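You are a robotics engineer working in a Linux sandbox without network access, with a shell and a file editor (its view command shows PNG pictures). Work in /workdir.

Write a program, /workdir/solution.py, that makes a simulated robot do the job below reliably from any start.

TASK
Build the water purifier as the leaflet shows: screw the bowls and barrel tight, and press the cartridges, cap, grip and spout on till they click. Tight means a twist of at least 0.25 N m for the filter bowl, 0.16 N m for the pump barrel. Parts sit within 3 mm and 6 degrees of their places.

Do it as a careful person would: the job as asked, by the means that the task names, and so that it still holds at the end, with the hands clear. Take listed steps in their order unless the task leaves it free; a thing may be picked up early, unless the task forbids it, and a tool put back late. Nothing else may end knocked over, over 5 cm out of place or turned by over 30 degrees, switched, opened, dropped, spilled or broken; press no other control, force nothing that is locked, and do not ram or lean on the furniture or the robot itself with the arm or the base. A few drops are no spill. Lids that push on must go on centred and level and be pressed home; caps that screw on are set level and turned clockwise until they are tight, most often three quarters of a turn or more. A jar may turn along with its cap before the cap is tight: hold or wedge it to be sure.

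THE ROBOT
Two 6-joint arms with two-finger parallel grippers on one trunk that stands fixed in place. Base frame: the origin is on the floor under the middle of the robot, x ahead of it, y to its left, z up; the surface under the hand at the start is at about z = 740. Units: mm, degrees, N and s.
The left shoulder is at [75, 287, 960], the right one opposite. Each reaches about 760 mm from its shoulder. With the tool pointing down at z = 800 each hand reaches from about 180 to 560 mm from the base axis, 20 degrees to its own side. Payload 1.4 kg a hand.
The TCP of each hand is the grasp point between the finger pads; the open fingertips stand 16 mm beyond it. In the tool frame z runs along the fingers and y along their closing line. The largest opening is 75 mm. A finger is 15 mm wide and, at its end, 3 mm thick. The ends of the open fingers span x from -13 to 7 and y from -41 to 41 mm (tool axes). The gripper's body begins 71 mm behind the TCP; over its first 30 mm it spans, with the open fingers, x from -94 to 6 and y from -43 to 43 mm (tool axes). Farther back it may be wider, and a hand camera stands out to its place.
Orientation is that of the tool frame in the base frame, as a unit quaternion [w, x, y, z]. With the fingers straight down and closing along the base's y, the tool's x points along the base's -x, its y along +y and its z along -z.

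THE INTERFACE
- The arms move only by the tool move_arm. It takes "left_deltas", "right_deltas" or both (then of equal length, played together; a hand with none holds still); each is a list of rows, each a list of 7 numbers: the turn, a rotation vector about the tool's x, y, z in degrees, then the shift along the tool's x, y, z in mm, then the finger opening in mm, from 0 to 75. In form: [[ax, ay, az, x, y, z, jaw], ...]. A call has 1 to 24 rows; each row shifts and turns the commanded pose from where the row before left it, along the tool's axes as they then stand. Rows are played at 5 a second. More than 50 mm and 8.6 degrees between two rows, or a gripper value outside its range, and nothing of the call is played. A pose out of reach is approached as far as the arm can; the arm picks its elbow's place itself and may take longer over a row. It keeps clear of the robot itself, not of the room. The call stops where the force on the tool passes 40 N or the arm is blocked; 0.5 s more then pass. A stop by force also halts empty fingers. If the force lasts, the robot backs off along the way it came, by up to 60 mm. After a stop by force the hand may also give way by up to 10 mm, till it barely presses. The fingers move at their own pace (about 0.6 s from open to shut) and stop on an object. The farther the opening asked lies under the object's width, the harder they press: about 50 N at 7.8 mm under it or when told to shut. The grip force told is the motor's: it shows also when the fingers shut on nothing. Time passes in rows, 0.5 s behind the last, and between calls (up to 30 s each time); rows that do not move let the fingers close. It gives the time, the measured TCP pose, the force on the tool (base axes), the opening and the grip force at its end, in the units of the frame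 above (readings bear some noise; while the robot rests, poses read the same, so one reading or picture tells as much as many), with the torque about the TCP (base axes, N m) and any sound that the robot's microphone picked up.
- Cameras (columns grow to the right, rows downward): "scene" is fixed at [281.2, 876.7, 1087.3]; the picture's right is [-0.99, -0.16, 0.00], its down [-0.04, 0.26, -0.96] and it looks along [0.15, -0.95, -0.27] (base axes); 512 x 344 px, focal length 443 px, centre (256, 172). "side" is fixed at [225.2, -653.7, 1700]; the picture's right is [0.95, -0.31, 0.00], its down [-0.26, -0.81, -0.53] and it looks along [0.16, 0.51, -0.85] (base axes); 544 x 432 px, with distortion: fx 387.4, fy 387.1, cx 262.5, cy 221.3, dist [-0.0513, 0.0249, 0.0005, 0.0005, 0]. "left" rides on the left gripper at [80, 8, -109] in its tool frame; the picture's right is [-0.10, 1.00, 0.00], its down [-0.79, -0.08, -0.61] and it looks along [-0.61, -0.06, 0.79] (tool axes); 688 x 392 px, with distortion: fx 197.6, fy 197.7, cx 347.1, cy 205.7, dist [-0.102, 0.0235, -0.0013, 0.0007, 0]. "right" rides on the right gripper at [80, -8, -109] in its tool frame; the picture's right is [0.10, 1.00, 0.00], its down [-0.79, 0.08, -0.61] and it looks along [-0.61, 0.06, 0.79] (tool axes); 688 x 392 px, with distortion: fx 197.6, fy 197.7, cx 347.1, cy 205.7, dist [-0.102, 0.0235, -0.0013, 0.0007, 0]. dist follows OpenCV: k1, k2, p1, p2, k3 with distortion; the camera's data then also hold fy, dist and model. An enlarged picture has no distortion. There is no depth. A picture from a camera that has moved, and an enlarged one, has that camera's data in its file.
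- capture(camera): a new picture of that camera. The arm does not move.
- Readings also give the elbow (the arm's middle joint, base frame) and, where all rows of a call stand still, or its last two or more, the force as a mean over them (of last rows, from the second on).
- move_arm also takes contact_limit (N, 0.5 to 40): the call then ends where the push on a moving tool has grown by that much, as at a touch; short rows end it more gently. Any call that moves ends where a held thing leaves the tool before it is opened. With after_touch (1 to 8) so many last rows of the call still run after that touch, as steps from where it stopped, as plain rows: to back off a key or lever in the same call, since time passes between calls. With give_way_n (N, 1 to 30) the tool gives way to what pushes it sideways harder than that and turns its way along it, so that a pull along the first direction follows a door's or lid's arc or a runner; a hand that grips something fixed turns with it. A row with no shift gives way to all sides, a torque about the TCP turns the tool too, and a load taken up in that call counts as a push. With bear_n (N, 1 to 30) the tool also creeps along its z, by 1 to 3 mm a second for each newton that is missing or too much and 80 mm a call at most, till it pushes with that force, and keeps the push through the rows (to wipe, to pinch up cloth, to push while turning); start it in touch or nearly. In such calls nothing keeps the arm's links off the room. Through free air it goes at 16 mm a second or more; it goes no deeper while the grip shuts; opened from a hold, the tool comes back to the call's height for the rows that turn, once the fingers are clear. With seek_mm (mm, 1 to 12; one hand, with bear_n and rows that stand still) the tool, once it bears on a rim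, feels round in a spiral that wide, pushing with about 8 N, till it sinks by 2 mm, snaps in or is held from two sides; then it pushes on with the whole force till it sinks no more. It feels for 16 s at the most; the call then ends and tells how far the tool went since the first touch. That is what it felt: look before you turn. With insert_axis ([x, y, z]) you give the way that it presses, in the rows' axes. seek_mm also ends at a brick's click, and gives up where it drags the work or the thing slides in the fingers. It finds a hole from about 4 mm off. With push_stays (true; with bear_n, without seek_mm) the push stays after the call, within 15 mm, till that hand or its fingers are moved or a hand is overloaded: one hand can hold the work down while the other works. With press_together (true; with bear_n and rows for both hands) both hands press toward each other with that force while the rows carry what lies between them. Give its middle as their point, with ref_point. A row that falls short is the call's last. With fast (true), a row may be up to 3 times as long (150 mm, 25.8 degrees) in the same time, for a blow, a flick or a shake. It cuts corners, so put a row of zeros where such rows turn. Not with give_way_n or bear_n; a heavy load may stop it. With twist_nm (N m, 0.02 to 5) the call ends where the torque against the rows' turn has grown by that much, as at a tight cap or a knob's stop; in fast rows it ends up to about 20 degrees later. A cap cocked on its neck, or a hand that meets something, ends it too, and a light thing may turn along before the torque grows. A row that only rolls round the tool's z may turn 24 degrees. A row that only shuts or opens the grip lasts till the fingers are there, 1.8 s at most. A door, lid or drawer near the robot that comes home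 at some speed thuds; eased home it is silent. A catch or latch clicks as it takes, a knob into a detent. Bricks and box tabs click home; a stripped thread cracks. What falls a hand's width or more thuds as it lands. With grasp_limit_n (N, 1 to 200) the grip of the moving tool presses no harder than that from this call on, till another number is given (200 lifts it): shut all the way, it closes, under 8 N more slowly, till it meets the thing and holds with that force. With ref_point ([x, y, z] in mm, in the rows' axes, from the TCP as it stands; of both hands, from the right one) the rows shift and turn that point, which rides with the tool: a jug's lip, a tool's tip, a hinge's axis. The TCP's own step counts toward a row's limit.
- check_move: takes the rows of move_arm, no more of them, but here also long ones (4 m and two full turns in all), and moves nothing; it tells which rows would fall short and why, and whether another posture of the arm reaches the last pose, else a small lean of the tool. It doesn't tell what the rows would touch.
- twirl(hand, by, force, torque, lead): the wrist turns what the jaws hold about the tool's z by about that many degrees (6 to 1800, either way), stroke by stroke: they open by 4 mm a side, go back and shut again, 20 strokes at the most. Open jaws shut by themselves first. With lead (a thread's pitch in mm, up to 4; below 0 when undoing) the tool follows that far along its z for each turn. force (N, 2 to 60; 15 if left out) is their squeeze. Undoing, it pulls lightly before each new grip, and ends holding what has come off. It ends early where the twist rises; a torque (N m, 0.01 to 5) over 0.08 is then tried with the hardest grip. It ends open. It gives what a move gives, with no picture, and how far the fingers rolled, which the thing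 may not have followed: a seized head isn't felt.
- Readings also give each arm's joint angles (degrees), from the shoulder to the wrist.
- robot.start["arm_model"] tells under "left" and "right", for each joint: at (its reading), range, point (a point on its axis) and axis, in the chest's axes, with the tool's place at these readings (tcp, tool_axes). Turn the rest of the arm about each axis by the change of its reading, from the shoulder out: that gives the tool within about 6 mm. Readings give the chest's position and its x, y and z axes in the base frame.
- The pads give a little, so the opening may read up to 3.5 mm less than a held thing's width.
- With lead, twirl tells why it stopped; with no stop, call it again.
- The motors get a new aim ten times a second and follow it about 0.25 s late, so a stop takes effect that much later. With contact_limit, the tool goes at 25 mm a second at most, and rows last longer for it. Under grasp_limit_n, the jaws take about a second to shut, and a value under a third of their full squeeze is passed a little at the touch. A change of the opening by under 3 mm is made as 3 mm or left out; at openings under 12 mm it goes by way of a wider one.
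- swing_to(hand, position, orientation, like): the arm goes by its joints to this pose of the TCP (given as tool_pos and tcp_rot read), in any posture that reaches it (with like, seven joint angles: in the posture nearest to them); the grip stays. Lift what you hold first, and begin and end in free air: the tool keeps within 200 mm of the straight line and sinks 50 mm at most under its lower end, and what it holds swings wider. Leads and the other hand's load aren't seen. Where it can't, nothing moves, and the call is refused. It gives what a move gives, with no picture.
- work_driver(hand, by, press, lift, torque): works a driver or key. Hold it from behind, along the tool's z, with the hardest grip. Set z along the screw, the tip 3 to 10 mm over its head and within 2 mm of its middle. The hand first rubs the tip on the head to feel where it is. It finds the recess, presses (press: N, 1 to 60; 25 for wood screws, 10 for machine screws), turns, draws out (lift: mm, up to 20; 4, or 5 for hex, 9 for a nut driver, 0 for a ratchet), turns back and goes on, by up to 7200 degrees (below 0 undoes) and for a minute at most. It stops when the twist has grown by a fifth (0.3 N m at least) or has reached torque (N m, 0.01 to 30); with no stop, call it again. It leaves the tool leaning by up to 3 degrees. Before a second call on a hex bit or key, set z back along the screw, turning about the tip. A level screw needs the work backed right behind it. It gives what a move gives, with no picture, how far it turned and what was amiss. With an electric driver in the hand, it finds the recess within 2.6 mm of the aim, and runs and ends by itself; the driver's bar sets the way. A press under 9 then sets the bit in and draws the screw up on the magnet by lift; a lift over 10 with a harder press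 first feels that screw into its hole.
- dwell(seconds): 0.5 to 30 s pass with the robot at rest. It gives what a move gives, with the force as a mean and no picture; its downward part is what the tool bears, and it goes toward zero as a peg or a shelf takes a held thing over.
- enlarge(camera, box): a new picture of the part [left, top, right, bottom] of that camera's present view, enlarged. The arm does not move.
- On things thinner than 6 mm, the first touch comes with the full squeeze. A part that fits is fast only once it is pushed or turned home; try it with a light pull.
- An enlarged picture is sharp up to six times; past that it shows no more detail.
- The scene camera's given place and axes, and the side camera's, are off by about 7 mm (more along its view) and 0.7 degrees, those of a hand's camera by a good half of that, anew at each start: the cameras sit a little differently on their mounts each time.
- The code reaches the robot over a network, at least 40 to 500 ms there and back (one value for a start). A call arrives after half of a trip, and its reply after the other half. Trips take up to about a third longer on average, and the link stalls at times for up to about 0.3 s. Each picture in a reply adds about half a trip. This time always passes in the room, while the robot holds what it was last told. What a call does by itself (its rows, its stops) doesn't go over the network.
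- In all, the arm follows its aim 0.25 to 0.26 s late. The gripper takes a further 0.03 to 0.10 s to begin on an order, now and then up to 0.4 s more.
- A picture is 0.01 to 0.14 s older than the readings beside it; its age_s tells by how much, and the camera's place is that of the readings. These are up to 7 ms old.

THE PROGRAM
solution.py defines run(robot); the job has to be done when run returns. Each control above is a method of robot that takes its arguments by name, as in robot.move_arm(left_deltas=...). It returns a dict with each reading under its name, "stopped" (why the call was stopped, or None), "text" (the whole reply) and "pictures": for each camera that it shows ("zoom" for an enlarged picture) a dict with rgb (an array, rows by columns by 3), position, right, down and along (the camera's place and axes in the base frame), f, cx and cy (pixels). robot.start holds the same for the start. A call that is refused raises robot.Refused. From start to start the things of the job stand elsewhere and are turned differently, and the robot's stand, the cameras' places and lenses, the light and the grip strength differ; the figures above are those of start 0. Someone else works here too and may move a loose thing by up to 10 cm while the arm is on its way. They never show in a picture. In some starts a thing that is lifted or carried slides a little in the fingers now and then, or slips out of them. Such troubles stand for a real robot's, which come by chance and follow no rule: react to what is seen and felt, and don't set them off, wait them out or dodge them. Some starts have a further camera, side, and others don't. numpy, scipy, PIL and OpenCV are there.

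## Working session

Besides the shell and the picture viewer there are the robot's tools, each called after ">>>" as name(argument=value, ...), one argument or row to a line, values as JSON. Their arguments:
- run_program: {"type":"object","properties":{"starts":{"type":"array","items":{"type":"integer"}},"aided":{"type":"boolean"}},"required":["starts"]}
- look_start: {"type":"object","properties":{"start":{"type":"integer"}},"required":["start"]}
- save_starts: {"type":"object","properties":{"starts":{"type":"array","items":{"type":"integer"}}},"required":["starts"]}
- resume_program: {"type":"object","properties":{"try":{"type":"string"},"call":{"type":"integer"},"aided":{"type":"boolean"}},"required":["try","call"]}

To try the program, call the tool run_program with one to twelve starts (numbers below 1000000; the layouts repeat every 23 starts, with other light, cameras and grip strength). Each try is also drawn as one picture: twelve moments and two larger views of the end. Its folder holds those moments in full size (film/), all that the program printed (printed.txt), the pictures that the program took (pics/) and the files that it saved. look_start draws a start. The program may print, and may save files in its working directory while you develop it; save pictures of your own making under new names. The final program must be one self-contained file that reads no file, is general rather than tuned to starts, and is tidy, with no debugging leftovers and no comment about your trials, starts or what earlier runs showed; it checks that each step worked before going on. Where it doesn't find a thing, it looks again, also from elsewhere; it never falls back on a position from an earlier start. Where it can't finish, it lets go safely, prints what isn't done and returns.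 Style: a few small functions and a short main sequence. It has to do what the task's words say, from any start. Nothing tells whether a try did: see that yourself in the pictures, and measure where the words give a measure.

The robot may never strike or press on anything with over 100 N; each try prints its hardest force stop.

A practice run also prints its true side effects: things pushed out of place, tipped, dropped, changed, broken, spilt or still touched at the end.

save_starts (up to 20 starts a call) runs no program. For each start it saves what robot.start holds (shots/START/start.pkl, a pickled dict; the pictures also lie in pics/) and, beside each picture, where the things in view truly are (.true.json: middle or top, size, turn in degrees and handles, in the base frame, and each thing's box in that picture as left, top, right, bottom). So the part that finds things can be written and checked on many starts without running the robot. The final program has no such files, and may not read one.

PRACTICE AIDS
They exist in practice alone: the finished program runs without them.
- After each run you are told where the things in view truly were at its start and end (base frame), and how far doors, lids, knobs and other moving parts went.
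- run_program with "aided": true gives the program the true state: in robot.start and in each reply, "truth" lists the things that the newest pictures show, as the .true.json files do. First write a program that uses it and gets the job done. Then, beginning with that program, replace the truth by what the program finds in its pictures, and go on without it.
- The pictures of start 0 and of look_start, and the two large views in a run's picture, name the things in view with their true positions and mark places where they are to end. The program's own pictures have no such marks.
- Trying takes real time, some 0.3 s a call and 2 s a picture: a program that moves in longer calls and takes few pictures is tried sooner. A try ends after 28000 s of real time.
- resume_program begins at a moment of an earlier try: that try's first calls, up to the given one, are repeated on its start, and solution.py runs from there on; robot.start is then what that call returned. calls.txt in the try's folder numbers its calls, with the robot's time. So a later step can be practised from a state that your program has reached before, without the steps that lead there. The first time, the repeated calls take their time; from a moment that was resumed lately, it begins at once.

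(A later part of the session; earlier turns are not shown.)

```bash
cd /workdir; cmp solution.py tmp/final_v3.py && cmp solution.py runs/063_start181/solution.py && echo "tested file = delivered file"; grep -nE "open\(|pickle|truth|/workdir|sys\.path|imwrite" solution.py; grep -nE "#|print\(" solution.py | cut -c1-150; cat runs/062_*/printed.txt runs/063_*/printed.txt | sort | uniq -c; python3 - <<'E'
import cv2,glob,numpy as np
ims=[]
for d in sorted(glob.glob('runs/063_*')):
    im=cv2.resize(cv2.imread(sorted(glob.glob(d+'/film/*.png'))[-1]),(400,280),interpolation=cv2.INTER_AREA)
    cv2.putText(im,d[-3:],(4,270),0,.7,(0,255,0),2);ims.append(im)
ims.append(ims[0]*0)
cv2.imwrite('tmp/m1.png',np.vstack([np.hstack(ims[i:i+3]) for i in range(0,12,3)]))
E
```

```text
tested file = delivered file
26:# ---------------------------------------------------------------- geometry
84:# ---------------------------------------------------------------- shapes
86:# A material: the change of colour that is met on leaving its outline (zero: any change), and its brightness.
275:# ---------------------------------------------------------------- the parts
371:# ---------------------------------------------------------------- pictures
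488:# ---------------------------------------------------------------- arms
702:# ---------------------------------------------------------------- calibration
806:# ---------------------------------------------------------------- free ways
913:# ---------------------------------------------------------------- finding the parts
915:# A colour: the mix of log red, green and blue in which it stands out from the table, and by how much at least.
1046:    print('The leaflet is not to be seen.')
1085:# ---------------------------------------------------------------- planning the grasps
1260:# ---------------------------------------------------------------- picking up and setting down
1407:# ---------------------------------------------------------------- fitting the parts
1545:        able[:able[:6].argmax()] = True  # The turn may begin in a tight spot if it soon leads out of it.
1644:# ---------------------------------------------------------------- the job
1768:            print(f'Trying again: {failure}.')
1783:        print('The purifier is built.')
1785:        print(f'Stopped: {failure}. Not fitted:', ', '.join(part.name for part in bench.parts if not part.fitted))
     23 The purifier is built.
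      2 Trying again: the barrel slipped out of the fingers.
      3 Trying again: the right arm cannot reach there.
      2 Trying again: the seal has hooked on its boss.
      2 Trying again: the seal slipped out of the fingers.
      1 Trying again: the spout slipped out of the fingers.
```

View /workdir/tmp/m1.png

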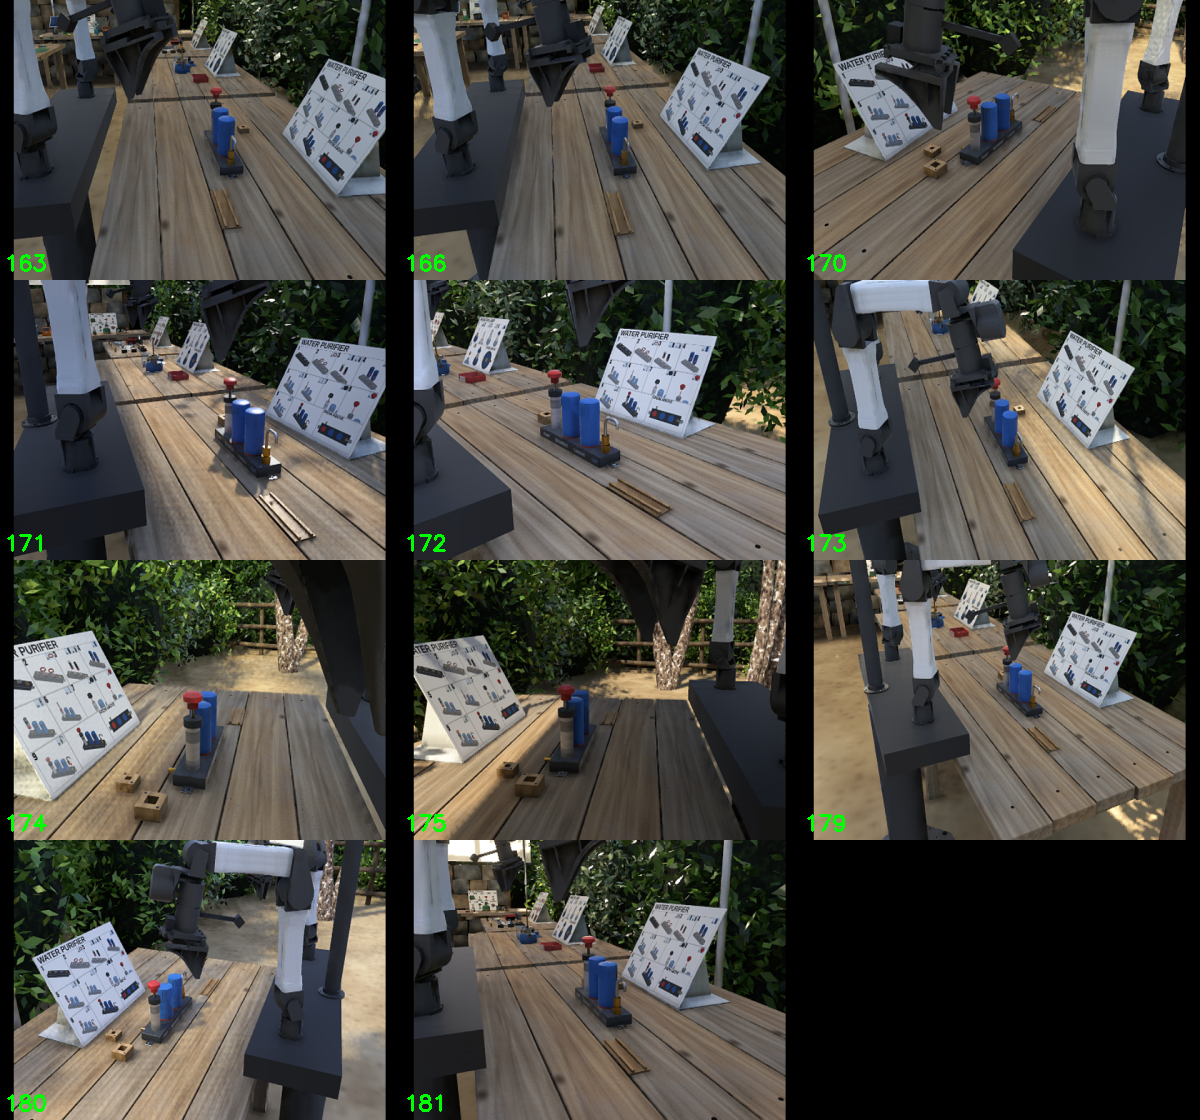

